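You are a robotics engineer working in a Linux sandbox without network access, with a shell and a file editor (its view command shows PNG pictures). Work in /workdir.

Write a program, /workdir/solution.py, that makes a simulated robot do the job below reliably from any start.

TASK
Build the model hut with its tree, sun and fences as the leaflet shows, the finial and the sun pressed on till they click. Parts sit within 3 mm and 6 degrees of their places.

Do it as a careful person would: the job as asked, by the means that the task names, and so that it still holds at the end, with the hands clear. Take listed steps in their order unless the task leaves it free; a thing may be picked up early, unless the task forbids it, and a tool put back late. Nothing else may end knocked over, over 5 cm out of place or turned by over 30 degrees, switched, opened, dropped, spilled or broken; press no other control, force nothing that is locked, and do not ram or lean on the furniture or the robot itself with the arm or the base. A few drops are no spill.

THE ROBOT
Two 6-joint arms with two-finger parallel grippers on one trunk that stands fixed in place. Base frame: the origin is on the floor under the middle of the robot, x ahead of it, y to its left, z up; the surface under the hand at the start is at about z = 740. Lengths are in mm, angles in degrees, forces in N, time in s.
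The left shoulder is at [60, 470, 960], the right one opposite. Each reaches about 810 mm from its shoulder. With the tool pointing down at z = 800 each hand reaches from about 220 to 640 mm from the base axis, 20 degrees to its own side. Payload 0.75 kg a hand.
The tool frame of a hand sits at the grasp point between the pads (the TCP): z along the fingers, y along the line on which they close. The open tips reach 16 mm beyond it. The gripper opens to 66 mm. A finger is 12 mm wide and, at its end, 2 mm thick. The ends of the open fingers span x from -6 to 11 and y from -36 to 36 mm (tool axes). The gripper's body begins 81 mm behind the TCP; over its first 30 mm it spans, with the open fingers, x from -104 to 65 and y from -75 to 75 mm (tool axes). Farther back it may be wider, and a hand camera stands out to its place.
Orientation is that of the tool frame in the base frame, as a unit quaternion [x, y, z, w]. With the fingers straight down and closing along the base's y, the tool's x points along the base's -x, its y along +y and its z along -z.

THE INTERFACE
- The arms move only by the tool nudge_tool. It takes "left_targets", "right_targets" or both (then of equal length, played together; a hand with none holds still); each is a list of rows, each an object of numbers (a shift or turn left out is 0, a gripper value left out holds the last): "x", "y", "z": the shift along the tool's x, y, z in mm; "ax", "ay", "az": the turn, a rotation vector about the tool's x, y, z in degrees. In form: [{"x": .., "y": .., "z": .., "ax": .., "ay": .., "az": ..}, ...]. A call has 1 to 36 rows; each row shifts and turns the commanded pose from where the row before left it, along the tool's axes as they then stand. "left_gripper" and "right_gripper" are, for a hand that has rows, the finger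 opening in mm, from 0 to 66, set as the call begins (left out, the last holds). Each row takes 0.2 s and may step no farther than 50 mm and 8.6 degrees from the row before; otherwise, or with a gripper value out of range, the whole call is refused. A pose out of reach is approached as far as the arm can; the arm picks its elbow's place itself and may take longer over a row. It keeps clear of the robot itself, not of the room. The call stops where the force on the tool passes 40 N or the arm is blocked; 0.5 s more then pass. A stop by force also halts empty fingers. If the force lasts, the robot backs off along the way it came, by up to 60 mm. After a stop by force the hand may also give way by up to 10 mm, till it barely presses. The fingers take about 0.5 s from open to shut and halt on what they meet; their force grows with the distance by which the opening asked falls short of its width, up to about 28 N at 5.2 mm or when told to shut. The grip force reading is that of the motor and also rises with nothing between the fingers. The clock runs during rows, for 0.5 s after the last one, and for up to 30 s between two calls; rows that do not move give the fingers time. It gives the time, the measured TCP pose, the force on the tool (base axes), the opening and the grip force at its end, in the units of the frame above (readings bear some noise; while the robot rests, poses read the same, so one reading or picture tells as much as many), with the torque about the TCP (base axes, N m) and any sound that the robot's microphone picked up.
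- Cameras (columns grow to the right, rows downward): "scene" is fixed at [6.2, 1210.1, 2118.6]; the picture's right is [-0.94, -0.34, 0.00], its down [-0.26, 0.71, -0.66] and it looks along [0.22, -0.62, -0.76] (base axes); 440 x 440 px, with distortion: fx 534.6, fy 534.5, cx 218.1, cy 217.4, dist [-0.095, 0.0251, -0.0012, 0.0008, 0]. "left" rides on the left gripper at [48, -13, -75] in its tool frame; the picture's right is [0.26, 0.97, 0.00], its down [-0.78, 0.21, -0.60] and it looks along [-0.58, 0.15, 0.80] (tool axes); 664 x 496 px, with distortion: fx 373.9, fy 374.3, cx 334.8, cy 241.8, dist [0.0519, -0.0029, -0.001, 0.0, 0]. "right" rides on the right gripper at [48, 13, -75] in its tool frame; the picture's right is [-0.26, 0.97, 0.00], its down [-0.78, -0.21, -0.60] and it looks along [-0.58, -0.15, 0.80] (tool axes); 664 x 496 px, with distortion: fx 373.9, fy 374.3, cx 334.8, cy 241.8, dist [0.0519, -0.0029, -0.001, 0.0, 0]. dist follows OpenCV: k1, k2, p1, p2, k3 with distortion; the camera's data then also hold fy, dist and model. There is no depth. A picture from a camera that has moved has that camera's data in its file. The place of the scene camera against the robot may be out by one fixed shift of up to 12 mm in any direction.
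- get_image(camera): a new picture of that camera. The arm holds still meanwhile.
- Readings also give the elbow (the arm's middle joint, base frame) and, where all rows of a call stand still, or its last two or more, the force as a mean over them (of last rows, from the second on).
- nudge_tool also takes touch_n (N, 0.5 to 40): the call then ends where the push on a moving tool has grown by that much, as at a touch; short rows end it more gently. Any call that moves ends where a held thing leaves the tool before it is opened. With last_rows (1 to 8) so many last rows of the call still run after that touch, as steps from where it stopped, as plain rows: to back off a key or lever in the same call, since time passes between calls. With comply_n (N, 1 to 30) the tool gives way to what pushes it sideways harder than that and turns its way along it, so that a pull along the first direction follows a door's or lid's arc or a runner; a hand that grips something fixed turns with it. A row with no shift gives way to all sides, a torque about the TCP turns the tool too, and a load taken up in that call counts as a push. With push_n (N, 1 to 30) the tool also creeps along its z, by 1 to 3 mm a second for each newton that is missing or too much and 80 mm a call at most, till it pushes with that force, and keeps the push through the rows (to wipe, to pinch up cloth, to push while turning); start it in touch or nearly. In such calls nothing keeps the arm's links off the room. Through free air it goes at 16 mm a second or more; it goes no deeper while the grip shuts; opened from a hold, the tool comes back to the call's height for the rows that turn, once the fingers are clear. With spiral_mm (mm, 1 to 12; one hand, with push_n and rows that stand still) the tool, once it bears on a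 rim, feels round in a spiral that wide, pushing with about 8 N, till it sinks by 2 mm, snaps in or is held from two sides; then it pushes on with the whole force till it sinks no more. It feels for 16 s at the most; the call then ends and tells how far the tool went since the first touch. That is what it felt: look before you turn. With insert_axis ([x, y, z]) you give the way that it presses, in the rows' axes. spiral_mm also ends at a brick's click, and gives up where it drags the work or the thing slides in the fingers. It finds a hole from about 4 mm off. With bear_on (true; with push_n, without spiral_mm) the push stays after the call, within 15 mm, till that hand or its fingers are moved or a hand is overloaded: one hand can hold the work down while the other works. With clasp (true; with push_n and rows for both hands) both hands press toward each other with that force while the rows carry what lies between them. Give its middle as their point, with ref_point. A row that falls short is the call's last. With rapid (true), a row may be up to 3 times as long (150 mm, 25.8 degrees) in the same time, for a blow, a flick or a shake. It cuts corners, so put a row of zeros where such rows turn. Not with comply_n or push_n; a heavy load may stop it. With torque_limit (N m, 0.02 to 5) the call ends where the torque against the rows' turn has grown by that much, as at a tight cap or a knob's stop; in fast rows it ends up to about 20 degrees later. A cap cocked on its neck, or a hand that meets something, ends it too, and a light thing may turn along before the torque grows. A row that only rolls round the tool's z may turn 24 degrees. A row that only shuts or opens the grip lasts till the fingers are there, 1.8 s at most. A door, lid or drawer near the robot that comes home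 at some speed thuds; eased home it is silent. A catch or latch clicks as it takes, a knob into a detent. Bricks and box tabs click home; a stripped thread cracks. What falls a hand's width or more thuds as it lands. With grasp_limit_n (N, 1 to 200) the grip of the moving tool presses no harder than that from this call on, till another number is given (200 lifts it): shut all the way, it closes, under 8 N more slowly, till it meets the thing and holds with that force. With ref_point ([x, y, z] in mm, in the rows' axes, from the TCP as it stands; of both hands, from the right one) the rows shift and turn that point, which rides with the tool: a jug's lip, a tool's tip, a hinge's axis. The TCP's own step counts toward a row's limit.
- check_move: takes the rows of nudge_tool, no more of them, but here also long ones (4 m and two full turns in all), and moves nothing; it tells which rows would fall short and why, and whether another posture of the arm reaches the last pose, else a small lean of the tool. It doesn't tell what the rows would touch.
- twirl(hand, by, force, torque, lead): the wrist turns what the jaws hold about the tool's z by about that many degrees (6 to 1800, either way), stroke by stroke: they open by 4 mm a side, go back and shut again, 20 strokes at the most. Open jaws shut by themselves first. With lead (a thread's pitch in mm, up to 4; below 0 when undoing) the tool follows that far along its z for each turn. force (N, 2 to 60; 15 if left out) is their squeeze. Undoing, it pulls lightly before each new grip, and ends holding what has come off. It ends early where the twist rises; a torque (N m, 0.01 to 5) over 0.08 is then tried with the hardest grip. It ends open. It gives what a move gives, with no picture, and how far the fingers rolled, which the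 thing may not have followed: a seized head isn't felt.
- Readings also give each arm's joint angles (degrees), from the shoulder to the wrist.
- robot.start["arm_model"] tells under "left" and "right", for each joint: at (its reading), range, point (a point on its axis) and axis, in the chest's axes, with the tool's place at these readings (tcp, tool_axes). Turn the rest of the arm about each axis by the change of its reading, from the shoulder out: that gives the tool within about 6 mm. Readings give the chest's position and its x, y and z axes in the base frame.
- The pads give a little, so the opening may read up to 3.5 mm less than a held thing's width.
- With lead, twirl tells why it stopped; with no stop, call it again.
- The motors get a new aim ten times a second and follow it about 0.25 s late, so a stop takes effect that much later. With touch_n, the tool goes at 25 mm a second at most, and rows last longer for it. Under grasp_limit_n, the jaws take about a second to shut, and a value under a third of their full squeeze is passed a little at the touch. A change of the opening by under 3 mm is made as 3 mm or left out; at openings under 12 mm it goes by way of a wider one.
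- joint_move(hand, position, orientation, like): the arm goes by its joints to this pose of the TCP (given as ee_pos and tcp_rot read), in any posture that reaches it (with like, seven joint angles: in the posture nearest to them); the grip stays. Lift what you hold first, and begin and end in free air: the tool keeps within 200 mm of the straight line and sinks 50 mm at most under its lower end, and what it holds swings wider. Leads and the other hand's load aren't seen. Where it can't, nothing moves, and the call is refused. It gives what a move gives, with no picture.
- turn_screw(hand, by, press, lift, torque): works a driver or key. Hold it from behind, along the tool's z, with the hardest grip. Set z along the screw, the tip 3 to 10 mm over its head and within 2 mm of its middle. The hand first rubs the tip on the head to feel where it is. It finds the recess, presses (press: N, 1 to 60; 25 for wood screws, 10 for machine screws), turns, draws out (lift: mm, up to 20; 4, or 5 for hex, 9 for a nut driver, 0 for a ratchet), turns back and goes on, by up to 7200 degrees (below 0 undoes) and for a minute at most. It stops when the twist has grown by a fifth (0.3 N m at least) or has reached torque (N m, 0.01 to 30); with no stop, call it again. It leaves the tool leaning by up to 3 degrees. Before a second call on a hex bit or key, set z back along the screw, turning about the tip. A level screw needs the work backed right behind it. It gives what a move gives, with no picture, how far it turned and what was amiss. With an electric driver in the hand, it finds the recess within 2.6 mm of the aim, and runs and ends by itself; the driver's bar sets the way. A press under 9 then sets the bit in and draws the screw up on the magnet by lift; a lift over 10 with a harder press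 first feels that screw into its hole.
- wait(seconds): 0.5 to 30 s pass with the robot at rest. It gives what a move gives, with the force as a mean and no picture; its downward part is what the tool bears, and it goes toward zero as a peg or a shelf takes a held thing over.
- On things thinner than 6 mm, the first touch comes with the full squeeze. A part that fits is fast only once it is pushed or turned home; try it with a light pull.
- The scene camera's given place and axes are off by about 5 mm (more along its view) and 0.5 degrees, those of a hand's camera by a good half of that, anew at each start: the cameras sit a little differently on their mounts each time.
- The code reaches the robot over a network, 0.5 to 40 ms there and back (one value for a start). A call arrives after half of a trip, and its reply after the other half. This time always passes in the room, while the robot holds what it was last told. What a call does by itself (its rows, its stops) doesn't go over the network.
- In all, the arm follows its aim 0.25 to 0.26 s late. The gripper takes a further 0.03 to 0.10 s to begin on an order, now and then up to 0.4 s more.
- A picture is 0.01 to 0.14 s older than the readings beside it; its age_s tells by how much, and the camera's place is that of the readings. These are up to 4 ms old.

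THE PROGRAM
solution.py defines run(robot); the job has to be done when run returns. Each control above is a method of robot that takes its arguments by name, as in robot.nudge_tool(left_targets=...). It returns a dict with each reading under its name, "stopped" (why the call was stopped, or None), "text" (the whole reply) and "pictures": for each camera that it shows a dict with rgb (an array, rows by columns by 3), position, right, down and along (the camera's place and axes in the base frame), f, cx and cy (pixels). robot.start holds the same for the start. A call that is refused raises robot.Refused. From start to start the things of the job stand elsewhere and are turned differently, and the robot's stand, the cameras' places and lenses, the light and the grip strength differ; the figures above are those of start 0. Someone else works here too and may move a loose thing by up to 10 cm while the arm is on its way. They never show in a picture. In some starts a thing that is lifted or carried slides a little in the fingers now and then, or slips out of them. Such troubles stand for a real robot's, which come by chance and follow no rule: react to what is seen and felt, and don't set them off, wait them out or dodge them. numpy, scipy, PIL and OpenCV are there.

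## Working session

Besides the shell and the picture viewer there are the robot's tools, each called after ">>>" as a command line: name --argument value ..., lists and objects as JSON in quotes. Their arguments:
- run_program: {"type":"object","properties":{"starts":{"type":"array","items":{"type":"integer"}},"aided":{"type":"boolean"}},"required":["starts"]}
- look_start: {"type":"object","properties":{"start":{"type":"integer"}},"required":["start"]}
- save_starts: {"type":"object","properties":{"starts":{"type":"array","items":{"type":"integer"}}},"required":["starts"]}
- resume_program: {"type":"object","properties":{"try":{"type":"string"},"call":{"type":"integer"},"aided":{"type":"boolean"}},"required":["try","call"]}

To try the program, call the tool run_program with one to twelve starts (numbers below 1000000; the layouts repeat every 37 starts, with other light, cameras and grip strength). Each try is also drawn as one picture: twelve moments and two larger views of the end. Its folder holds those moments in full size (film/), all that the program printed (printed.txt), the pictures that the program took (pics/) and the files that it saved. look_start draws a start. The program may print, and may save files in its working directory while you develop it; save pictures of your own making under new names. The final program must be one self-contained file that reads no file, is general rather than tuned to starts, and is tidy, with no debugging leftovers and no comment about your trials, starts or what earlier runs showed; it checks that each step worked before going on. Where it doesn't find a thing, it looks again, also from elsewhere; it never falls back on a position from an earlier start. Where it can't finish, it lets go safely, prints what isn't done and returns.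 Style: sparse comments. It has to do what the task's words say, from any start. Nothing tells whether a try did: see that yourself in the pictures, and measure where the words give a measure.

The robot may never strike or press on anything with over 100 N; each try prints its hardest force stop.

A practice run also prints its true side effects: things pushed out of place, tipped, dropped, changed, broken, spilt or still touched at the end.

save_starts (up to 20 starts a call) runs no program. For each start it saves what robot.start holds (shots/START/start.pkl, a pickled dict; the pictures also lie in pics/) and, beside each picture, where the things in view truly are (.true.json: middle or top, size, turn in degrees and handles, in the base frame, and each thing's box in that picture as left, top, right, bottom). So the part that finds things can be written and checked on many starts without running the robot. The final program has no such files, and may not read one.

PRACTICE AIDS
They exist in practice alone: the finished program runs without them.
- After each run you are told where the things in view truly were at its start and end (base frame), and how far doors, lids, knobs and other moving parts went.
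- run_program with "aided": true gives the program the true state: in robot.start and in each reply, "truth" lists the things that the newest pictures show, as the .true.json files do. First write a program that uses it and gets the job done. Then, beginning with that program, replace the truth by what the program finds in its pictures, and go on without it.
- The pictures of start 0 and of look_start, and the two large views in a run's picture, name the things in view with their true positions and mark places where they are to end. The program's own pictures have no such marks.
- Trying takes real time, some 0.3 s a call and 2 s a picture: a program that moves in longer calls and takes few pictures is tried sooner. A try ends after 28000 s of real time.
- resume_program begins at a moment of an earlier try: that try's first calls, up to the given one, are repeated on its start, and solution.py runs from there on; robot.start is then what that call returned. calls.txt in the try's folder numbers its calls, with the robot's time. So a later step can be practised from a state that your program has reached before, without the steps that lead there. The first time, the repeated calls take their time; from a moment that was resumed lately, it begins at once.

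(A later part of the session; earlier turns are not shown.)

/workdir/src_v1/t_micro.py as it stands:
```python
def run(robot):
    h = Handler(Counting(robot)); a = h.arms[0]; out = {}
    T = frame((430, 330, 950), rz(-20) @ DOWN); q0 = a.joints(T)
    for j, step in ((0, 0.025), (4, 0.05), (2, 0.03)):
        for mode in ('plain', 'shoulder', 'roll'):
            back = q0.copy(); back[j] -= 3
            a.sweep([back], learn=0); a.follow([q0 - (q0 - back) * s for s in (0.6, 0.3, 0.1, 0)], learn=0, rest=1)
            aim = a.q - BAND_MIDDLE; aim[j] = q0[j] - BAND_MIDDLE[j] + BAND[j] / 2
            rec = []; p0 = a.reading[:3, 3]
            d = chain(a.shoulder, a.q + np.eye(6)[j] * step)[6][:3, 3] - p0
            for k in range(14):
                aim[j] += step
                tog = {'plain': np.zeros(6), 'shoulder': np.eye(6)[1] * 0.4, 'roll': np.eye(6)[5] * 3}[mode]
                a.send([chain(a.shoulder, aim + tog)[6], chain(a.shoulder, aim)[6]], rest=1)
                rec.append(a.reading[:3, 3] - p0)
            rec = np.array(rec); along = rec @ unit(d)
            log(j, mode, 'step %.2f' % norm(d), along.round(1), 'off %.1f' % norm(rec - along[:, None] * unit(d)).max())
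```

```bash
cd /workdir; cat src/d_vision.py
```

```text
# ---------------------------------------------------------------- pictures

# Hue from and to, saturation from and to, brightness from and to (the table being 1).
COLOURS = {'lawn': [(75, 113, 0.28, 1, 0.15, 9)], 'leaf': [(110, 160, 0.22, 1, 0.15, 9)], 'red': [(-12, 19, 0.22, 1, 0.4, 9)],
           'brown': [(8, 29, 0.27, 0.9, 0.17, 1.6)], 'olive': [(0, 68, 0.25, 0.9, 0.15, 1.3)], 'orange': [(14, 34, 0.52, 1, 0.7, 9), (8, 32, 0.72, 1, 0.2, 9)],
           'wood': [(26, 60, 0.24, 0.58, 0.6, 9)], 'yellow': [(34, 66, 0.53, 1, 0.3, 9), (49, 66, 0.33, 1, 1.3, 9)],
           'blue': [(170, 222, 0.11, 0.7, 0.3, 9)], 'white': [(-60, 300, 0, 0.17, 1.15, 9)], 'pale': [(-60, 300, 0, 0.24, 0.6, 9)],
           'cream': [(15, 75, 0.07, 0.33, 0.8, 9), (-60, 300, 0, 0.1, 1.3, 9)],
           'ivory': [(10, 80, 0.05, 0.5, 0.35, 9)], 'green': [(70, 165, 0.15, 1, 0.08, 9)],
           'black': [(-60, 300, 0, 0.4, 0, 0.62)]}
# Shade and the lawn's glow shift the colour of a part.
TINTED = {'brown': 'olive', 'white': 'pale', 'cream': 'ivory', 'leaf': 'green'}


class Picture:
    def __init__(self, arm, data):
        self.arm, self.rgb, self.gap = arm, data['rgb'], arm.gap
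        self.q = solve(arm.shoulder, camera_pose(data) @ inv(arm.mount))
        self.smooth = cv2.GaussianBlur(self.rgb.astype(np.float32), (0, 0), 0.6)
        self.focal = np.array([data['f'], data.get('fy', data['f'])])
        self.centre = np.array([data['cx'], data['cy']])
        self.distortion = np.array(data.get('dist', [0] * 5), float)
        self.size = np.array(self.rgb.shape[1::-1])
        self.hsv, self.masks = None, {}

    def pose(self):
        return self.arm.pose(self.q) @ self.arm.eye()

    def pixels(self, P):
        z = np.maximum(P[:, 2], 1)
        x, y = P[:, 0] / z, P[:, 1] / z
        r2 = np.minimum(x * x + y * y, 2.5)
        k1, k2, p1, p2, _ = self.distortion
        k = 1 + r2 * (k1 + k2 * r2)
        return np.c_[x * k + 2 * p1 * x * y + p2 * (r2 + 2 * x * x),
                     y * k + p1 * (r2 + 2 * y * y) + 2 * p2 * x * y] * self.focal + self.centre

    def project(self, P):
        return self.pixels(carry(inv(self.pose()), P))

    def inside(self, uv, margin=4):
        return ((uv > margin) & (uv < self.size - 1 - margin)).all(1)

    def ground(self, uv, z):
        K = np.array([[self.focal[0], 0, self.centre[0]], [0, self.focal[1], self.centre[1]], [0, 0, 1]])
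        flat = cv2.undistortPoints(np.asarray(uv, float).reshape(-1, 1, 2), K, self.distortion).reshape(-1, 2)
        T = self.pose()
        rays = level(flat, 1) @ T[:3, :3].T
        return T[:3, 3] + rays * ((z - T[2, 3]) / np.minimum(rays[:, 2], -1e-3))[:, None]

    def table_colour(self):
        uv = np.mgrid[4:self.size[0]:8, 4:self.size[1]:8].reshape(2, -1).T
        P, rgb = self.ground(uv, TABLE), self.smooth[uv[:, 1], uv[:, 0]]
        top = rgb.max(1)
        plain = (P[:, 0] > 320) & (P[:, 0] < 950) & (np.abs(P[:, 1]) < 680) & (top > 72) & (top < 225) & (np.ptp(rgb, axis=1) < 0.2 * top)
        return rgb[plain]

    def mask(self, colour):
        if self.hsv is None:
            table = self.table_colour()
            grey = np.median(table[:, 1]) if len(table) > 150 else 130
            self.hsv = cv2.cvtColor(cv2.GaussianBlur(self.smooth, (0, 0), 0.6)
                                    / self.arm.balance / np.float32(np.clip(grey, 100, 190)), cv2.COLOR_RGB2HSV)
            self.hsv[..., 0] = (self.hsv[..., 0] + 60) % 360 - 60
        if colour not in self.masks:
            self.masks[colour] = np.max([cv2.inRange(self.hsv, box[::2].copy(), box[1::2].copy()) for box in np.array(COLOURS[colour], float)], 0) // 255
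            if colour == 'cream':  # It differs from the trays only by being paler than what is round it.
                saturation = self.hsv[..., 1]
                around = cv2.medianBlur(np.uint8(255 * np.where(self.hsv[..., 0] < 22, 0, saturation).clip(0, 1)), 101) / 255
                self.masks[colour] &= saturation < np.maximum(around - 0.04, 0.22)
        return self.masks[colour]

    def outlines(self, shape, T):
        """The convex outline of each block of a shape, in pixels."""
        T = inv(self.pose()) @ T
        blocks = [carry(T, P) for P in shape.corners]
        return [cv2.convexHull(self.pixels(P[P[:, 2] > 10]).astype(np.float32))[:, 0] for P in blocks if (P[:, 2] > 10).sum() > 2]

    def fingers(self):
        eye = inv(self.arm.eye())
        return [(FINGERS[side], eye @ frame((0, side * self.gap / 2, 0))) for side in (-1, 1)]

    def profiles(self, image, uv, normal, offsets):
        along = np.c_[-normal[:, 1], normal[:, 0]]
        return sum(cv2.remap(image, ((uv + k * along)[:, None] + offsets[None, :, None] * normal[:, None]).astype(np.float32),
                             None, cv2.INTER_CUBIC, borderMode=cv2.BORDER_REPLICATE) for k in (-1, 0, 1)) / 3

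    def sharp_edges(self, marks, reach):
        """For each mark, how far along its normal the nearest strong edge lies (nan for none)."""
        offsets = np.arange(-reach - 1, reach + 1.01, 0.5)
        colour = self.profiles(self.smooth, marks.uv, marks.normal, offsets)
        change = colour[:, 2:] - colour[:, :-2]
        strength = np.where((marks.kind == RIM)[:, None] & (change.sum(2) > 0), 0, norm(change))
        offsets, middle = offsets[1:-1], strength[:, 1:-1]
        peak = (middle >= strength[:, :-2]) & (middle > strength[:, 2:]) & (middle > 5)
        score = np.where(peak, middle ** 0.7 * np.exp(-0.5 * (offsets[1:-1] / (0.7 * reach)) ** 2), 0)
        k, i = score.argmax(1) + 1, np.arange(len(score))
        a, b, c = strength[i, k - 1], strength[i, k], strength[i, k + 1]
        return np.where(score.max(1) > 0, offsets[k] + 0.25 * (a - c) / np.minimum(a - 2 * b + c, -1e-6), np.nan)

    def colour_edges(self, marks, colour, reach):
        """The same for the place where the colour ends, which can be told from much farther off."""
        offsets = np.arange(-int(reach) - 3.5, int(reach) + 4)
        total = np.cumsum(self.profiles(self.mask(colour).astype(np.float32), marks.uv, marks.normal, offsets), 1)
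        drop = (2 * total[:, 3:-3] - total[:, :-6] - total[:, 6:]) / 3
        offsets = offsets[3:-3] + 0.5
        score = np.where(drop > 0.55, drop * np.exp(-0.5 * (offsets / (0.8 * reach)) ** 2), 0)
        return np.where((score.max(1) > 0) & marks.outline & marks.painted, offsets[score.argmax(1)], np.nan)

    def colour_shift(self, marks, colour, reach):
        """The same by the one shift of all marks that best puts the colour inside them."""
        used = marks.outline & marks.painted
        if used.sum() < 8:
            return np.full(marks.count, np.nan)
        uv, normal = (v[used][::1 + used.sum() // 120] for v in (marks.uv, marks.normal))
        depth = np.clip(0.07 * np.sqrt(np.abs(np.linalg.eigvalsh(np.cov(uv.T))[0])), 1.5, 7)
        soft = cv2.GaussianBlur(self.mask(colour).astype(np.float32), (0, 0), depth * 0.7)
        steps = np.linspace(-reach, reach, 2 * int(reach / max(2, depth / 2)) + 1)
        shifts = np.array(list(itertools.product(steps, steps)))
        inner, outer = (cv2.remap(soft, ((uv + k * normal)[None] + shifts[:, None]).astype(np.float32), None, cv2.INTER_LINEAR,
                                  borderMode=cv2.BORDER_REPLICATE) for k in (-depth, depth))
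        score = (inner - outer).mean(1) * np.exp(-0.3 * (norm(shifts) / reach) ** 2)
        return marks.normal @ shifts[score.argmax()] if score.max() > 0.1 else np.full(marks.count, np.nan)


class Marks:
    """Points along the edges of a shape that a picture should show; T takes the shape into the camera's frame."""

    def __init__(self, picture, shape, T, screens, floor=-np.inf, spacing=4):
        E = shape.edges
        to_eye = unit(inv(T)[:3, 3] - E[:, :3])
        f1, f2 = (to_eye * E[:, 6:9]).sum(1), (to_eye * E[:, 9:12]).sum(1)
        outline = ((f1 > 0) != (f2 > 0)) & (E[:, 12] != RIM)
        shown = np.where(E[:, 12] == RIM, f1 > 0.15, outline | ((E[:, 12] == CREASE) & (f1 > 0)))
        e = np.flatnonzero(shown & (E[:, :3] @ T[2, :3] + T[2, 3] > 15) & (E[:, 3:6] @ T[2, :3] + T[2, 3] > 15))
        length = np.minimum(norm(picture.pixels(carry(T, E[e, :3])) - picture.pixels(carry(T, E[e, 3:6]))), 600) + 1e-9
        total = np.r_[0, np.cumsum(length)]
        at = np.arange(spacing / 2, total[-1], spacing)
        k = np.searchsorted(total, at) - 1
        share, e, length = (at - total[k]) / length[k], e[k], length[k]
        local = E[e, :3] + share[:, None] * (E[e, 3:6] - E[e, :3])
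        both = E[e, 6:9] + E[e, 9:12]
        grazing = unit(np.cross(E[e, 3:6] - E[e, :3], inv(T)[:3, 3] - local))
        outward = np.where(outline[e, None], grazing * np.sign((grazing * both).sum(1, keepdims=True)), unit(both))
        rounding = shape.bevel * (E[e, 12:13] == CREASE)
        local = local + rounding * (outward - 2 * both / np.maximum((both * both).sum(1, keepdims=True), 0.5))
        P = carry(T, local)
        uv = picture.pixels(P)
        keep = picture.inside(uv) & (local[:, 2] > floor) & ((length < 12) | (np.minimum(share, 1 - share) * length > 1.5))
        for screen, S in screens:
            if keep.any():
                back = inv(S)
                keep[keep] = ~screen.hides(back[:3, 3], carry(back, P[keep]))
        e, P, self.local, self.uv = e[keep], P[keep], local[keep], uv[keep]
        self.edge, self.share, self.scale = e, share[keep], picture.focal[0] / P[:, 2]
        self.kind, self.outline, self.painted = E[e, 12], outline[e], E[e, 13] > 0
        self.blur = np.where(self.outline | (self.kind == RIM), 0.08, 0.1 + 0.45 * shape.bevel) * self.scale
        gradient = np.stack([(picture.pixels(P + 0.01 * T[:3, k]) - self.uv) / 0.01 for k in range(3)], 2)
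        along = unit(np.einsum('nij,nj->ni', gradient, E[e, 3:6] - E[e, :3]))
        normal = np.c_[along[:, 1], -along[:, 0]]
        outward = np.where((self.kind == RIM)[:, None], E[e, 9:12], E[e, 6:9] + E[e, 9:12])
        self.normal = normal * np.where(np.einsum('ni,nij,nj->n', normal, gradient, outward) < 0, -1, 1)[:, None]
        pull = np.einsum('ni,nij->nj', self.normal, gradient)
        self.rows = np.c_[pull, np.cross(self.local, pull) * DEG]
        self.count = len(e)
        self.alone = np.ones(len(e), bool)

    def support(self, picture, colour):
        """How well the picture bears the marks out, from 0 to 1."""
        hit = np.abs(picture.sharp_edges(self, 3)) < np.maximum(1, 0.25 * self.scale + self.blur)
        inner, outer = ((self.uv + k * self.normal).round().astype(int).T[::-1] for k in (-2.5, 2.5))
        weight = np.where(self.outline | (self.kind == RIM), 1, 0.3) * np.where(self.alone, 1, 0.2)
        weight = weight * np.where(picture.mask('black')[tuple(outer)] & self.outline, 0.4, 1)
        paint = picture.mask(TINTED.get(colour, colour))[tuple(inner)][self.outline & self.painted]
        return np.average(hit, weights=weight) * (min(1, 0.3 + 1.4 * paint.mean()) if len(paint) > 8 else 1)


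def single_out(all_marks):
    """Flags the marks that have another edge so near that the two could be mixed up."""
    uv, normal, outline = (np.concatenate([getattr(m, name) for m in all_marks]) for name in ('uv', 'normal', 'outline'))
    owner = np.concatenate([np.full(m.count, k) for k, m in enumerate(all_marks)])
    pairs = cKDTree(uv).query_pairs(3.6, output_type='ndarray')
    i, j = np.r_[pairs, pairs[:, ::-1]].T
    beside = np.abs(((uv[j] - uv[i]) * normal[i]).sum(1)) > 0.9
    alone = np.ones(len(uv), bool)
    alone[i[(owner[i] != owner[j]) | (beside & (outline[j] | ~outline[i]))]] = False
    for k, marks in enumerate(all_marks):
        marks.alone = alone[owner == k]


# ---------------------------------------------------------------- the world

FLAT = np.array([1, 1, 0, 0, 0, 1.0])
MODEL_ERROR = np.diag(np.r_[[0.1] * 3, [0.06] * 3] ** 2)


class Body:
    def __init__(self, kind, at=None, parent=None, T=None):
        self.kind, self.shape, self.at, self.parent, self.T = kind, kind.shape, at, parent, T
        self.sure = False

    def pose(self):
        return self.T if self.parent is None else self.parent.pose() @ self.T

    def middle(self):
        return carry(self.pose(), self.shape.middle)

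    def misfit(self, T):
        """How far the body is from a pose, as a share of the 3 mm and 6 degrees that are allowed."""
        off = inv(T) @ self.pose()
        turned_by = min(norm(rotvec((off @ spin)[:3, :3])) for spin in self.kind.spins) if self.kind.turns else angle(off[:3, 2], UP)
        return max(norm(carry(off, self.shape.middle) - self.shape.middle) / 3, turned_by / 6)

    def jacobian(self, size):
        J = np.zeros((6, size)) if self.parent is None else self.parent.jacobian(size)
        if self.at:
            J[:, self.at] += adjoint(self.pose())
        return J


class World:
    """A Kalman filter over the errors of both arms and the poses of all things, fed with edges from pictures."""

    def __init__(self, robot):
        n = len(ARM_SIGMA)
        self.arms = [Arm(side, robot, slice(k * n, (k + 1) * n)) for k, side in enumerate(('left', 'right'))]
        self.arms[0].other, self.arms[1].other = self.arms[1], self.arms[0]
        kinds = [LAWN, TRAY, TRAY] + [entry[0] for entry in PACKING]
        self.bodies = [Body(kind, slice(2 * n + 6 * k, 2 * n + 6 * k + 6)) for k, kind in enumerate(kinds)]
        self.lawn, self.parts = self.bodies[0], self.bodies[3:]
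        self.trays = {'left': self.bodies[1], 'right': self.bodies[2]}
        self.size = 2 * n + 6 * len(kinds)
        self.cov = np.diag(np.r_[ARM_SIGMA, ARM_SIGMA, np.zeros(6 * len(kinds))] ** 2)
        self.boards, self.leaflet, self.filled = self.bodies[:3], None, {}

    def known(self):
        return [b for b in self.bodies if b.T is not None]

    def loose(self):
        return [part for part in self.parts if part not in self.filled.values()]

    def carriers(self, seat):
        return [self.filled.get(SEATS[k]) for k in seat.on]

    def neighbours(self, seat):
        return [part for other, part in self.filled.items() if other is not seat and norm((other.T - seat.T)[:2, 3]) < 95]

    def seat_pose(self, seat):
        """Where a seat is, going by the tops of the parts that carry it."""
        lawn = self.lawn.pose()
        if not seat.on:
            return lawn @ seat.T
        planned, found = [], []
        for k, carrier in zip(seat.on, self.carriers(seat)):
            top = (0, 0, carrier.shape.points[:, 2].max())
            planned.append(carry(SEATS[k].T, top))
            found.append(carry(inv(lawn) @ carrier.pose(), top))
        shift = np.mean(found, 0) - np.mean(planned, 0)
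        yaw = wrap(heading(found[1] - found[0]) - heading(planned[1] - planned[0])) if len(seat.on) == 2 else 0
        return lawn @ frame(shift) @ seat.T @ turn(rz(yaw))

    def homes(self, part):
        """The free pockets and seats that could hold a part, each with the board that it belongs to."""
        homes = [(self.trays[tray].pose() @ frame(at, rz(yaw)), self.trays[tray]) for kind, tray, at, yaw in PACKING if kind is part.kind and at[2]]
        homes += [(self.seat_pose(seat), self.lawn) for seat in SEATS if seat.kind is part.kind and all(self.carriers(seat))]
        return [(T, board) for T, board in homes if not any(b.sure and b is not part and b.kind is part.kind and b.misfit(T) < 2 for b in self.parts)]

    def put(self, body, T, sigma, parent=None, axes=None):
        """Sets a body's pose afresh; sigma is about its own axes, or about those of the frame axes."""
        body.parent, body.T = parent, T if parent is None else inv(parent.pose()) @ T
        self.cov[body.at, :] = self.cov[:, body.at] = 0
        self.loosen(body, sigma, axes)

    def loosen(self, body, sigma, axes=None):
        A = np.eye(6) if axes is None else adjoint(inv(body.pose()) @ axes)
        self.cov[body.at, body.at] += A @ np.diag(np.square(sigma)) @ A.T

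    def respin(self, body, spin):
        """Turns a body's axes by a spin that leaves its looks the same."""
        body.T = body.T @ spin
        A = np.eye(self.size)
        A[body.at, body.at] = adjoint(inv(spin))
        self.cov = A @ self.cov @ A.T

    def spread(self, body, other=None):
        """Standard deviations of a body's pose in its own axes, against another body or arm."""
        J = body.jacobian(self.size) - (0 if other is None else other.jacobian(self.size))
        J = adjoint(inv(body.pose())) @ J
        return np.sqrt(np.maximum(np.diag(J @ self.cov @ J.T), 0))

    def save(self):
        return [a.par.copy() for a in self.arms], [(b.parent, b.T) for b in self.bodies], self.cov.copy()

    def restore(self, saved, shift=None):
        for arm, par in zip(self.arms, saved[0]):
            arm.par = par + (0 if shift is None else shift[arm.at])
        for body, (parent, T) in zip(self.bodies, saved[1]):
            body.parent, body.T = parent, T if shift is None or T is None else T @ twist(shift[body.at])
        self.cov = saved[2].copy()

    def drift(self, arm, q):
        keep = math.exp(-norm(q - arm.seen_from) / 30)
        at = slice(arm.at.start + DRIFT.start, arm.at.start + DRIFT.stop)
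        self.cov[at, :] *= keep
        self.cov[:, at] *= keep
        self.cov[at, at] += np.diag((1 - keep ** 2) * ARM_SIGMA[DRIFT] ** 2)
        arm.par[DRIFT] *= keep
        arm.seen_from = q

    def screens(self, picture, bodies):
        back = inv(picture.pose())
        shapes = [(b.shape, b.pose()) for b in self.known() if b.sure or b in self.boards or b in bodies]
        return [(shape, back @ T) for shape, T in shapes + picture.arm.other.shapes()] + picture.fingers()

    def marks(self, picture, body, screens):
        T = inv(picture.pose()) @ body.pose()
        direction = unit(carry(T, body.shape.middle))
        half = math.asin(min(1, body.shape.radius / norm(carry(T, body.shape.middle)))) / DEG
        near = []
        for shape, S in screens:
            middle = carry(S, shape.middle)
            if norm(middle) < shape.radius or angle(middle, direction) < half + math.asin(shape.radius / norm(middle)) / DEG:
                near.append((shape, S))
        sunk = -body.T[2, 3] if body.parent in self.boards else 0
        return Marks(picture, body.shape, T, near if body.at else [], sunk + 3 if sunk > 5 else -np.inf)

    def sightings(self, picture, bodies):
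        arm = picture.arm
        camera = arm.jacobian(self.size, picture.q)
        camera[:, arm.at.start + MOUNT.start:arm.at.start + MOUNT.stop] = adjoint(picture.pose())
        screens = self.screens(picture, bodies)
        found = [(body, self.marks(picture, body, screens)) for body in bodies]
        found = [(body, marks) for body, marks in found if marks.count >= 10]
        if found:
            single_out([marks for _, marks in found])
        return [(body, marks, adjoint(inv(body.pose())) @ (body.jacobian(self.size) - camera)) for body, marks in found]

    def align(self, picture, bodies):
        saved, shift, gain = self.save(), np.zeros(self.size), np.eye(self.size)
        doubt = {}
        for body, marks, J in self.sightings(picture, bodies):
            doubt[body] = 3 * np.percentile(np.sqrt(np.abs((marks.rows @ (J @ self.cov @ J.T) * marks.rows).sum(1))), 80)
        widest = max(doubt.values(), default=0)
        for limit in (70, 20, 13, 9, 6, 4, 3, 2, 2):
            if not doubt or (widest < 9 if limit == 70 else limit > max(4, widest / 2)):
                continue
            terms = []
            for body, marks, J in self.sightings(picture, doubt):
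                reach = max(2, min(limit, math.ceil(doubt[body])))
                if reach <= 4:
                    offset = np.where(marks.alone, picture.sharp_edges(marks, reach), np.nan)
                elif limit == 70:
                    offset, reach = picture.colour_shift(marks, body.shape.colour, reach), max(5, reach / 2)
                else:
                    offset = picture.colour_edges(marks, body.shape.colour, reach)
                found = np.isfinite(offset)
                terms.append((marks.rows[found], offset[found] + marks.rows[found] @ (J @ shift), J, reach, marks.blur[found]))
            for scale in (1, 0.5, 0.25, 0.25):
                H, g = np.zeros((self.size, self.size)), np.zeros(self.size)
                for rows, offset, J, reach, blur in terms:
                    miss = (offset - rows @ (J @ shift)) / np.hypot(scale * reach, blur)
                    weight = 1 / (1 + miss ** 2) / (max(0.6, reach / 2.5) ** 2 + 4 * blur ** 2)
                    h = rows.T @ (rows * weight[:, None])
                    soften = np.linalg.inv(np.eye(6) + h @ MODEL_ERROR)
                    H += J.T @ soften @ h @ J
                    g += J.T @ soften @ rows.T @ (weight * offset)
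                gain = np.eye(self.size) + saved[2] @ H
                shift = np.linalg.solve(gain, saved[2] @ g)
            self.restore(saved, shift)
        cov = np.linalg.solve(gain, saved[2])
        self.cov = (cov + cov.T) / 2
        return {body: marks.support(picture, body.shape.colour) for body, marks, _ in self.sightings(picture, doubt)}

    def update(self, picture, bodies):
        """Fits the bodies to the picture, leaving out those that it does not bear out; gives each one's support."""
        self.drift(picture.arm, picture.q)
        self.drift(picture.arm.other, picture.arm.other.q)
        saved, bodies, support = self.save(), [b for b in bodies if b.T is not None], {}
        while bodies:
            result = self.align(picture, bodies)
            support.update(result)
            good = [b for b in result if result[b] >= b.kind.seen]
            if len(good) == len(result):
                break
            self.restore(saved)
            bodies = good
        return support

    def see_fingers(self, picture):
        arm = picture.arm
        now, arm.q = arm.q, picture.q
        fingers = [Body(Kind('finger', FINGERS[side], 1), None, arm, frame((0, side * picture.gap / 2, 0))) for side in (-1, 1)]
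        saved = self.save()
        good = min(self.align(picture, fingers).values(), default=0) > 0.85
        if not good:
            self.restore(saved)
        arm.q = now
        return good

    def attempt(self, picture, body, T, sigma):
        """Tries a guess at a body's pose against a picture; gives the support and the state that goes with it."""
        saved = self.save()
        self.put(body, T, sigma)
        support = self.align(picture, [body]).get(body, 0)
        result = self.save()
        self.restore(saved)
        return support, result

    def plan_view(self, pictures, z, colours):
        """Votes of the pictures over a 4 mm grid at height z: the sum of the weights of the colours seen there."""
        grid = np.mgrid[150:800:4, -800:800:4]
        P, votes, count = level(grid.reshape(2, -1).T, z), 0, 1e-3
        for picture in pictures:
            uv = picture.project(P).round().astype(int)
            inside = picture.inside(uv, 0)
            u, v = uv[inside].T
            vote, seen = np.zeros((2, len(P)))
            seen[inside] = 1 - picture.mask('black')[v, u]
            vote[inside] = sum(weight * picture.mask(colour)[v, u].astype(float) for colour, weight in colours.items()) - 1
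            votes, count = votes + vote * seen, count + seen
        return (votes / count).reshape(grid.shape[1:]).astype(np.float32), grid

    def best_place(self, pictures, box, z, colours, yaws, side, open_behind=False):
        """Where the box holds the most votes and has the fewest round it."""
        votes, grid = self.plan_view(pictures, z, colours)
        patch = np.mgrid[-248:249:4, -248:249:4].transpose(1, 2, 0)
        best = (-np.inf,)
        for yaw in yaws:
            local = patch @ rz(yaw)[:2, :2]
            outside = np.maximum(box[:2] - local, local - box[2:]).max(2)
            border = (outside < 24) & ((local[..., 0] < box[2]) | (not open_behind))
            template = np.where(outside < 0, 1, np.where(border, -1, 0)).astype(np.float32)
            score = cv2.filter2D(votes, -1, template, borderType=cv2.BORDER_CONSTANT) - 1e4 * (grid[1] * side < 0)
            at = np.unravel_index(score.argmax(), score.shape)
            best = max(best, (score[at], grid[0][at], grid[1][at], yaw))
        return frame((best[1], best[2], z), rz(best[3]))

    def find_board(self, board, pictures):
        if board is self.lawn:
            search = TABLE + 26, {'lawn': 2}, range(0, 180, 5), 0
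        else:
            search = TABLE + 18, {'wood': 2, 'yellow': 1.2, 'red': 1.2, 'leaf': 1.2, 'brown': 0.6}, range(-30, 31, 3), pictures[0].arm.sign
        half = board.shape.points.max(0)[:2]
        place = self.best_place(pictures, np.r_[-half, half], *search)
        guesses = [place, place @ turn(rz(180))] if board is self.lawn else [place]
        doubt = 8 + 3 * self.spread(Body(board.kind, None, pictures[0].arm, EYE))[3:].max()
        results = [self.attempt(picture, board, T, FLAT * (doubt, doubt, 0, 0, 0, 4)) for T in guesses for picture in pictures
                   if picture.inside(picture.project(T[None, :3, 3]), 20).all() and (board.T is None or T[:3, 0] @ board.T[:3, 0] > 0)]
        support, state = max(results, key=lambda r: r[0], default=(0, None))
        if support >= board.kind.seen:
            self.restore(state)

    def find_leaflet(self, pictures):
        self.leaflet = LEAFLET, self.best_place(pictures, np.array([0, -216, 24, 216]), TABLE, {'white': 2}, range(-20, 21, 2), 0, True)
```

```bash
cd /workdir; cat src/d_weigh.py; cat dev/b.sh dev/lg.sh dev/sub.py; ls dev runs; cat src/t_micro.py
```

```text
# ---------------------------------------------------------------- finding loose parts

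POCKET = np.array([0.3, 0.3, 0.15, 0.4, 0.4, 1.0])
LOOSE = np.array([2.5, 2.5, 0.2, 0.3, 0.3, 0])
SETTLED = np.array([0.3, 0.3, 0.3, 0.5, 0.5, 1.0])
LOOK_ALIKES = [{'red', 'brown', 'orange', 'yellow'}, {'cream', 'white'}, {'leaf'}, {'blue'}]


def paint(image, polygons, value, grow=0):
    for polygon in polygons:
        points = np.round(np.clip(polygon, -4000, 4000) * 8).astype(np.int32)
        cv2.fillConvexPoly(image, points, value, shift=3)
        if grow:
            cv2.polylines(image, [points], True, value, grow, shift=3)
    return image


def unexplained(world, picture, part):
    """Where a picture has the part's colour with nothing known to account for it, and where it can tell at all."""
    colour = part.shape.colour
    alike = next(group for group in LOOK_ALIKES if colour in group)
    found, clear = picture.mask(colour).copy(), np.ones_like(picture.mask(colour))
    for shape, T in [(b.shape, b.pose()) for b in world.known() if b.sure and b is not part] + [world.leaflet]:
        if shape.colour in alike or shape is LEAFLET:
            paint(clear, picture.outlines(shape, T), 0, 5)
    for shape, T in picture.fingers():
        paint(clear, picture.outlines(shape, picture.pose() @ T), 0, 3)
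    found = cv2.morphologyEx(found & clear, cv2.MORPH_OPEN, np.ones((3, 3), np.uint8))
    return found, clear & (found | (1 - cv2.erode(picture.mask('black'), np.ones((9, 9), np.uint8))))


def ground_height(world, points):
    return np.max([np.where((np.abs(carry(inv(b.pose()), points)[..., :2]) < b.shape.points.max(0)[:2]).all(-1), b.pose()[2, 3], TABLE)
                   for b in world.boards], 0)


def standing(world, part, place, R=None):
    return frame((*place[:2], ground_height(world, place) - part.shape.points[:, 2].min()), R)


def likely_places(world, pictures, part):
    """Points where the pictures agree on a patch of the part's colour and size."""
    size = np.sort(np.ptp(part.shape.points, axis=0))
    grid = np.mgrid[200:760:4, -780:780:4]
    masks, places = [unexplained(world, p, part) for p in pictures], []
    inner, outer = (max(1, int(w / 8)) * 2 + 1 for w in (0.6 * size[1], 1.3 * size[2] + 16))
    for z in TABLE + size[0] / 2 + np.array([0, 12, 24]):
        P, votes, seen = level(grid.reshape(2, -1).T, z), 0, 0.7
        for picture, (found, clear) in zip(pictures, masks):
            uv = picture.project(P).round().astype(int)
            u, v = np.clip(uv, 0, picture.size - 1).T
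            inside = picture.inside(uv, 0)
            votes, seen = votes + found[v, u] * inside, seen + clear[v, u] * inside
        share = (votes / seen).reshape(grid.shape[1:]).astype(np.float32) ** 2
        score = cv2.blur(share, (inner, inner)) - cv2.blur(share, (outer, outer))
        peaks = np.argwhere((score == cv2.dilate(score, np.ones((9, 9)))) & (score > 0.04))
        places += [(score[i, j], np.r_[grid[:, i, j], z]) for i, j in peaks]
    chosen = []
    for score, place in sorted(places, key=lambda p: -p[0]):
        if all(norm(place - other) > 20 + size[2] / 2 for _, other in chosen):
            chosen.append((score, place))

    def standing_there(place):
        T = standing(world, part, place)
        return np.sort([world.attempt(picture, part, T, LOOSE)[0] for picture in pictures])[-3:].mean()

    return [place for _, place in sorted(chosen[:12], key=lambda c: -c[0] - (part.kind is FINIAL and standing_there(c[1])))[:3]]


def attitudes(kind):
    if kind.turns:
        faces = [np.eye(3), rx(180)] + [rx(90) @ rz(a) for a in (0, 90, 180, 270)]
        return [rz(yaw) @ R for R in faces for yaw in range(0, 360, 12)]
    k = np.arange(260)
    z = 1 - (1 if kind is LARGE_CROWN else 2) * k / 259
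    return [swing(UP, axis) for axis in np.c_[np.sqrt(1 - z * z)[:, None] * np.c_[np.cos(2.4 * k), np.sin(2.4 * k)], z]]


class Patch:
    """A small window of a picture round the patch of colour that is nearest to a place."""
    SIZE = 100

    def __init__(self, world, picture, part, place):
        self.picture, self.shape, self.camera = picture, part.shape, picture.pose()
        found, clear = unexplained(world, picture, part)
        self.range = carry(inv(self.camera), place)[2]
        self.zoom = self.SIZE / (2 * (1.7 * part.shape.radius + 14) * picture.focal[0] / self.range)
        self.origin = picture.project(place[None])[0] - self.SIZE / 2 / self.zoom
        M = np.c_[np.eye(2), -self.origin] * self.zoom
        found, self.clear = (cv2.warpAffine(m, M, (self.SIZE,) * 2) for m in (found, clear))
        count, labels, stats, centres = cv2.connectedComponentsWithStats(found)
        weight = stats[:, 4] * np.exp(-np.square(norm(centres - self.SIZE / 2) / (0.25 * self.SIZE)))
        weight[0] = 0
        self.mask = ((weight > 0.3 * weight.max())[labels]).astype(np.uint8)
        self.centre = np.argwhere(self.mask).mean(0)[::-1] if self.mask.sum() > 20 else None
        self.filled = cv2.drawContours(self.mask.copy(), cv2.findContours(self.mask, cv2.RETR_EXTERNAL, cv2.CHAIN_APPROX_NONE)[0], -1, 1, -1)
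        bright = cv2.warpAffine(picture.smooth.max(2), M, (self.SIZE,) * 2) * cv2.erode(self.filled, np.ones((3, 3)))
        around = cv2.morphologyEx(bright, cv2.MORPH_CLOSE, cv2.getStructuringElement(cv2.MORPH_ELLIPSE, (21, 21)))
        dark = cv2.GaussianBlur((1 - (bright + 5) / (around + 5)) * (bright > 0), (0, 0), 1.3)
        _, darkness, _, self.spot = cv2.minMaxLoc(dark)
        self.spotted = np.clip((darkness - 0.15) / 0.15, 0, 1)

    def hole_conflict(self, T):
        """From 0 to 1: a dark spot that is not the hole under a part at T, or that hole in view with no dark spot."""
        facing = T[:3, 2] @ unit(T[:3, 3] - self.camera[:3, 3])
        uv = np.clip((self.picture.project(T[None, :3, 3])[0] - self.origin) * self.zoom, 0, self.SIZE - 1)
        miss = min(1, norm(uv - self.spot) / 14) if facing > 0 else 1
        return self.spotted * miss + (1 - self.spotted) * np.clip(3 * facing - 1, 0, 1) * self.clear[int(uv[1]), int(uv[0])]

    def compare(self, T):
        """The overlap with the shape at T, and two rows of the equations for the shift that centres it."""
        drawn = paint(np.zeros_like(self.mask), [(P - self.origin) * self.zoom for P in self.picture.outlines(self.shape, T)], 1) & self.clear
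        moments = cv2.moments(drawn, True)
        if not moments['m00']:
            return 0, np.zeros((2, 4))
        overlap = (drawn & self.filled).sum() / (drawn | self.filled).sum()
        miss = (self.centre - np.array([moments['m10'], moments['m01']]) / moments['m00']) / self.zoom
        P = carry(inv(self.camera), carry(T, self.shape.middle))
        rows = np.c_[np.eye(2), -P[:2] / P[2]] @ self.camera[:3, :3].T
        return overlap, np.c_[rows, miss * P[2] / self.picture.focal]


def identify(world, pictures, part, place):
    """Finds the pose of a part near a place from close pictures; tells whether it did."""
    patches = [patch for patch in (Patch(world, p, part, place) for p in pictures) if patch.centre is not None]
    guesses, fits, kind = [], [], part.kind

    def likeness(T):
        buried = carry(T, part.shape.points)[:, 2].min() < TABLE - 8
        return np.mean([patch.compare(T)[0] - 0.6 * kind.hollow * patch.hole_conflict(T) for patch in patches] or [0]) - buried

    def rated(T, sigma, board=None, bonus=0.0):
        saved = world.save()
        world.put(part, T, sigma, board, T if bonus else T @ frame(part.shape.middle))
        for picture in pictures:
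            world.align(picture, [part])
        support = [marks.support(p, part.shape.colour) for p in pictures for _, marks, _ in world.sightings(p, [part])]
        support, state, fitted = np.mean(support) if len(support) > 1 else 0, world.save(), part.pose()
        world.restore(saved)
        return support + likeness(fitted) + bonus * min(1, 2.5 - abs(fitted - T)[2, 3]), support, state, fitted

    if part.T is not None and norm(part.middle() - place) < 15:
        fits.append(rated(part.pose(), 2 * SETTLED, part.parent))
    for R in attitudes(kind) if len(patches) > 1 else ():
        T = frame(place - R @ part.shape.middle, R)
        for _ in range(2 if guesses else 4):
            rows = np.vstack([patch.compare(T)[1] for patch in patches])
            T[:3, 3] += np.linalg.solve(rows[:, :3].T @ rows[:, :3] + 0.01 * np.eye(3), rows[:, :3].T @ rows[:, 3])
        place = carry(T, part.shape.middle) if not guesses else place
        guesses.append((likeness(T), T))
    guesses.sort(key=lambda g: -g[0])
    fits += [rated(T, (3, 3, 3, 7, 7, 7 * bool(kind.turns))) for score, T in guesses[:12 if kind.turns else 4] if score > 0.35]
    if not fits:
        return False
    T = max(fits, key=lambda fit: fit[0])[3]
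    middle = carry(T, part.shape.middle)
    fits.append(rated(standing(world, part, middle, swing(T[:3, 2], UP) @ T[:3, :3]), LOOSE + (0, 0, 1, 0, 0, 5 * bool(kind.turns)), None, 0.08))
    fits += [rated(T, 2 * POCKET, board, 0.16) for T, board in world.homes(part)
             if norm(carry(T, part.shape.middle) - middle) < max(25, part.shape.radius)]
    _, support, state, _ = max(fits, key=lambda fit: fit[0])
    if support >= kind.seen:
        world.restore(state)
    return support >= kind.seen
#!/bin/sh
cd /workdir; cat src/[a-s]_*.py src/z_debug.py src/$1 > solution.py; python -m py_compile solution.py && echo built
#!/bin/sh
# lg.sh run [grep pattern]
grep -v '^.\{9\}    \(pic\|CHECK\)\|^.\{9\}     \(at\|lead\)' /workdir/runs/$1/log.txt | grep -E "${2:-.}" | cut -c1-${3:-200}
def sub(p,a,b):
    p='/workdir/src/'+p; s=open(p).read(); assert s.count(a)==1,(p,s.count(a),a); open(p,'w').write(s.replace(a,b))
def between(p,a,b,new):
    p='/workdir/src/'+p; s=open(p).read(); i=s.index(a); j=s.index(b,i) if b else len(s); open(p,'w').write(s[:i]+new+s[j:])
dev:
b.sh
ba.py
base0.py
col.py
core0.py
dry.py
ex.py
f1.py
f2.py
f3.py
f4.py
f5.py
f6.py
f7.py
fing.pkl
fing.py
fing2.py
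fit.py
fric.py
fric2.py
fric3.py
geo1.pkl
geo1.py
geo2.py
geo2c.pkl
geo3.pkl
geo3.py
kin1.py
lay.py
lg.sh
lib.py
mont.py
q.py
q2.py
q3.py
q4.py
q5.py
q6.py
r2.py
reach.py
rect.py
sub.py
sv.py
t1.py
t1b.py
t2.py
t3.py
t4.py
v.py
vs.py

runs:
002_start1
004_start0
005_start0
006_start0
007_start15
007_start17
007_start29
007_start34
007_start5
007_start8
008_start0
009_start0
010_start8
011_start8
012_start0
012_start13
012_start9
013_start0
013_start13
013_start9
014_start0
015_start0
016_start0
017_start0
018_start0
019_start0
020_start0
021_start0
022_start1
022_start13
022_start14
022_start2
023_start13
023_start3
023_start4
023_start6
024_start13
025_start13
def run(robot):
    c=Counting(robot); h=Builder(c); a=h.arms[0]; rng=np.random.default_rng(0)
    def state():
        links=chain(a.shoulder,a.q); J=adjoint(frame(-links[6][:3,3]))@joint_twists(links)
        tau=J[:3].T@np.array(a.reply['left_force'])/DEG/1000+J[3:].T@np.array(a.reply['left_torque'])
        return a.q.copy(),-tau/STIFFNESS
    out=[]
    for pos in ((480,60,880),):
        T=frame(pos, rz(heading(np.array(pos)-a.shoulder))@ry(-20)@DOWN)
        a.sweep([a.joints(T)],rest=3)
        base=a.q-BAND_MIDDLE
        a.send([chain(a.shoulder,base)[6]],rest=3); cur=base
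        for rows,rest in ((1,1),(1,4),(6,1)):
            for j,amp in ((1,.7),(1,.3),(2,.3),(4,.3)):
                for s in (1,-1,1,-1):
                    goal=base.copy(); goal[j]+=s*amp
                    q0,t0=state()
                    a.send([chain(a.shoulder,x)[6] for x in np.linspace(cur,goal,rows+1)[1:]],rest=rest)
                    q,t=state(); k=[0,1,2,4]
                    log(rows,rest,'daim',(goal-cur)[k],'dq',(q-q0)[k],'true-aim',(q+t-goal)[k],'tau',t[k]); cur=goal
```

```bash
cd /workdir; for r in 023_start3 023_start4 023_start6 023_start13; do echo == $r; dev/lg.sh $r 'ENTER.*False|REPLY' 230; done
```

```text
== 023_start3
 301  443  ENTER ww False [1. 1.] [3.5 0. ] [-1.06 -2.02  4.02 -0.31  0.27 -0.16]
 314  460  ENTER ww False [ 1. -1.] [3.5 0. ] [-0.07 -0.56 70.58 -0.31  0.36 -0.33]
 447  641 REPLY None ['left hand out of reach, approached as far as the arm can: row 7 (row 7: the arm would meet the other arm; short by 4.0 mm and 3.0 degrees)', "left joints allow a turn about the tool's z of: [10.0, -210.0]"]
 448  642 REPLY stopped in row 3 (left hand): the force on the tool passed its limit at 40 N (the readings are from after the stop); the commanded pose is now the measured one ["right joints allow a turn about the tool's z of: [17
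 492  708 REPLY stopped in row 3 (left hand): the held thing left the tool; the commanded pose is now the measured one ["left joints allow a turn about the tool's z of: [170.0, -170.0]", 'stops so far: 1, the hardest at 40 N', 'st
 620  926  ENTER lc False [0.71 0.71] [0 0] [ 0.71 -0.71 34.92 -0.34 -0.46  0.  ]
 713 1078  ENTER sc False [0.71 0.71] [0 0] [ 1.38 -0.26 11.41  0.27 -0.31 -0.  ]
 859 1318  ENTER fen False [-1. -1.] [1.25 6.  ] [-0.58 -0.6  10.9  -0.81  0.07  0.02]
== 023_start4
 191  251  ENTER pos False [ 1. -1.] [7 7] [-1.79  1.13 12.59  0.44  0.47  0.1 ]
 202  263  ENTER pos False [1. 1.] [7 7] [-0.35  1.38 11.98  0.26  0.12 -0.06]
 266  340  ENTER pos False [ 1. -1.] [7 7] [-1.98 -3.19 11.55 -0.6   0.09  0.22]
 369  469  ENTER dw False [1. 1.] [3.5 0. ] [-0.02  2.47 67.01  0.24 -0.47  0.28]
 416  527  ENTER ww False [-1.  1.] [3.5 0. ] [ 1.12 -1.41 70.   -0.44 -0.3   0.52]
 520  658  ENTER sr False [0.71 0.71] [0 0] [-1.06  0.29 15.13  0.26  0.38 -0.  ]
 562  709  ENTER fin False [0.71 0.71] [0 0] [-2.29  1.74 13.25  0.5   0.69 -0.  ]
 575  723  ENTER fin False [0.71 0.71] [0 0] [-1.    1.77 14.34  0.44  0.54 -0.  ]
 596  757 REPLY None ['left hand out of reach, approached as far as the arm can: row 7 (row 7: the arm would meet the other arm; short by 3.0 mm and 2.0 degrees)', "left joints allow a turn about the tool's z of: [160.0, -180.0]"]
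 857 1212  ENTER fen False [ 1. -1.] [ 2.5 12. ] [ 2.66  2.63 10.34  0.29 -0.84  0.06]
== 023_start6
 232  422  ENTER pw False [-1.  1.] [3.5 0. ] [-0.89  3.21 69.29  0.68  0.35 -0.1 ]
 342  590  ENTER lr False [0.71 0.71] [0 0] [ 1.58 -0.65  5.42 -0.5  -0.36 -0.  ]
 449  746 REPLY None ['left hand out of reach, approached as far as the arm can: row 10 (row 10: the arm would meet the other arm; short by 9.0 mm and 6.0 degrees)', "left joints allow a turn about the tool's z of: [20.0, -200.0]"
 450  747 REPLY None ['right hand out of reach, approached as far as the arm can: row 2 (row 2: the arm would meet the other arm; short by 5.0 mm and 1.0 degrees)', "right joints allow a turn about the tool's z of: [160.0, -10.0]"
 492  822 REPLY stopped in row 3 (left hand): the held thing left the tool; the commanded pose is now the measured one ["left joints allow a turn about the tool's z of: [170.0, -170.0]", 'stopped in row 3 (left hand): the held thi
 667 1172  ENTER sc False [0.71 0.71] [0 0] [-1.7  -3.75 15.47 -0.98  0.42  0.  ]
== 023_start13
  85  164  ENTER pos False [ 1. -1.] [7 7] [0.17 1.12 5.73 0.54 0.05 0.12]
  98  178  ENTER pos False [1. 1.] [7 7] [-0.34  3.79 12.76  0.75  0.19  0.13]
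 111  193  ENTER pos False [1. 1.] [7 7] [-0.57  0.94 11.52  0.26  0.12  0.49]
 152  247  ENTER pos False [ 1. -1.] [7 7] [-0.6  -1.5  11.87 -0.2   0.24 -0.27]
 195  304  ENTER pos False [-1. -1.] [7 7] [ 1.2   0.31  5.91  0.05 -0.18  0.17]
 208  318  ENTER pos False [ 1. -1.] [7 7] [ 1.4   1.04 12.02  0.09 -0.62  0.03]
 222  334  ENTER pos False [-1.  1.] [7 7] [ 0.89  0.02  6.75  0.11 -0.46  0.07]
 263  391  ENTER pos False [1. 1.] [7 7] [ 0.84 -0.27 10.81  0.01  0.01 -0.01]
 366  539  ENTER dw False [-1.  1.] [3.5 0. ] [-2.32  0.97 68.4   0.25  0.77  0.35]
 409  604  ENTER ww False [1. 1.] [3.5 0. ] [-0.65  0.15 71.01  0.18 -0.24  0.14]
 547  832 REPLY None ['left hand out of reach, approached as far as the arm can: row 15 (row 15: the arm would meet the other arm; short by 8.0 mm and 6.0 degrees)', "left joints allow a turn about the tool's z of: [0.0, -160.0]"]
 636 1015  ENTER pol False [-0. -1.] [10 10] [ 6.51  8.25 14.95  0.29  0.23  0.  ]
 649 1036  ENTER pol False [-0. -1.] [10 10] [ 7.4   9.8  14.33  0.55  0.27  0.  ]
 662 1059  ENTER pol False [-0. -1.] [10 10] [ 7.63 12.59 14.77  0.92  0.46  0.  ]
 675 1077  ENTER pol False [-0. -1.] [10 10] [ 6.    9.76 15.    0.48  0.48  0.  ]
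 688 1097  ENTER pol False [-0. -1.] [10 10] [ 8.04  8.2  14.79  0.22  0.49  0.  ]
 701 1117  ENTER pol False [-0. -1.] [10 10] [ 7.95  8.65 14.82  0.18  0.15  0.  ]
 742 1190 REPLY None ["left joints allow a turn about the tool's z of: [110.0, -230.0]", 'heard: thud, thud']
```

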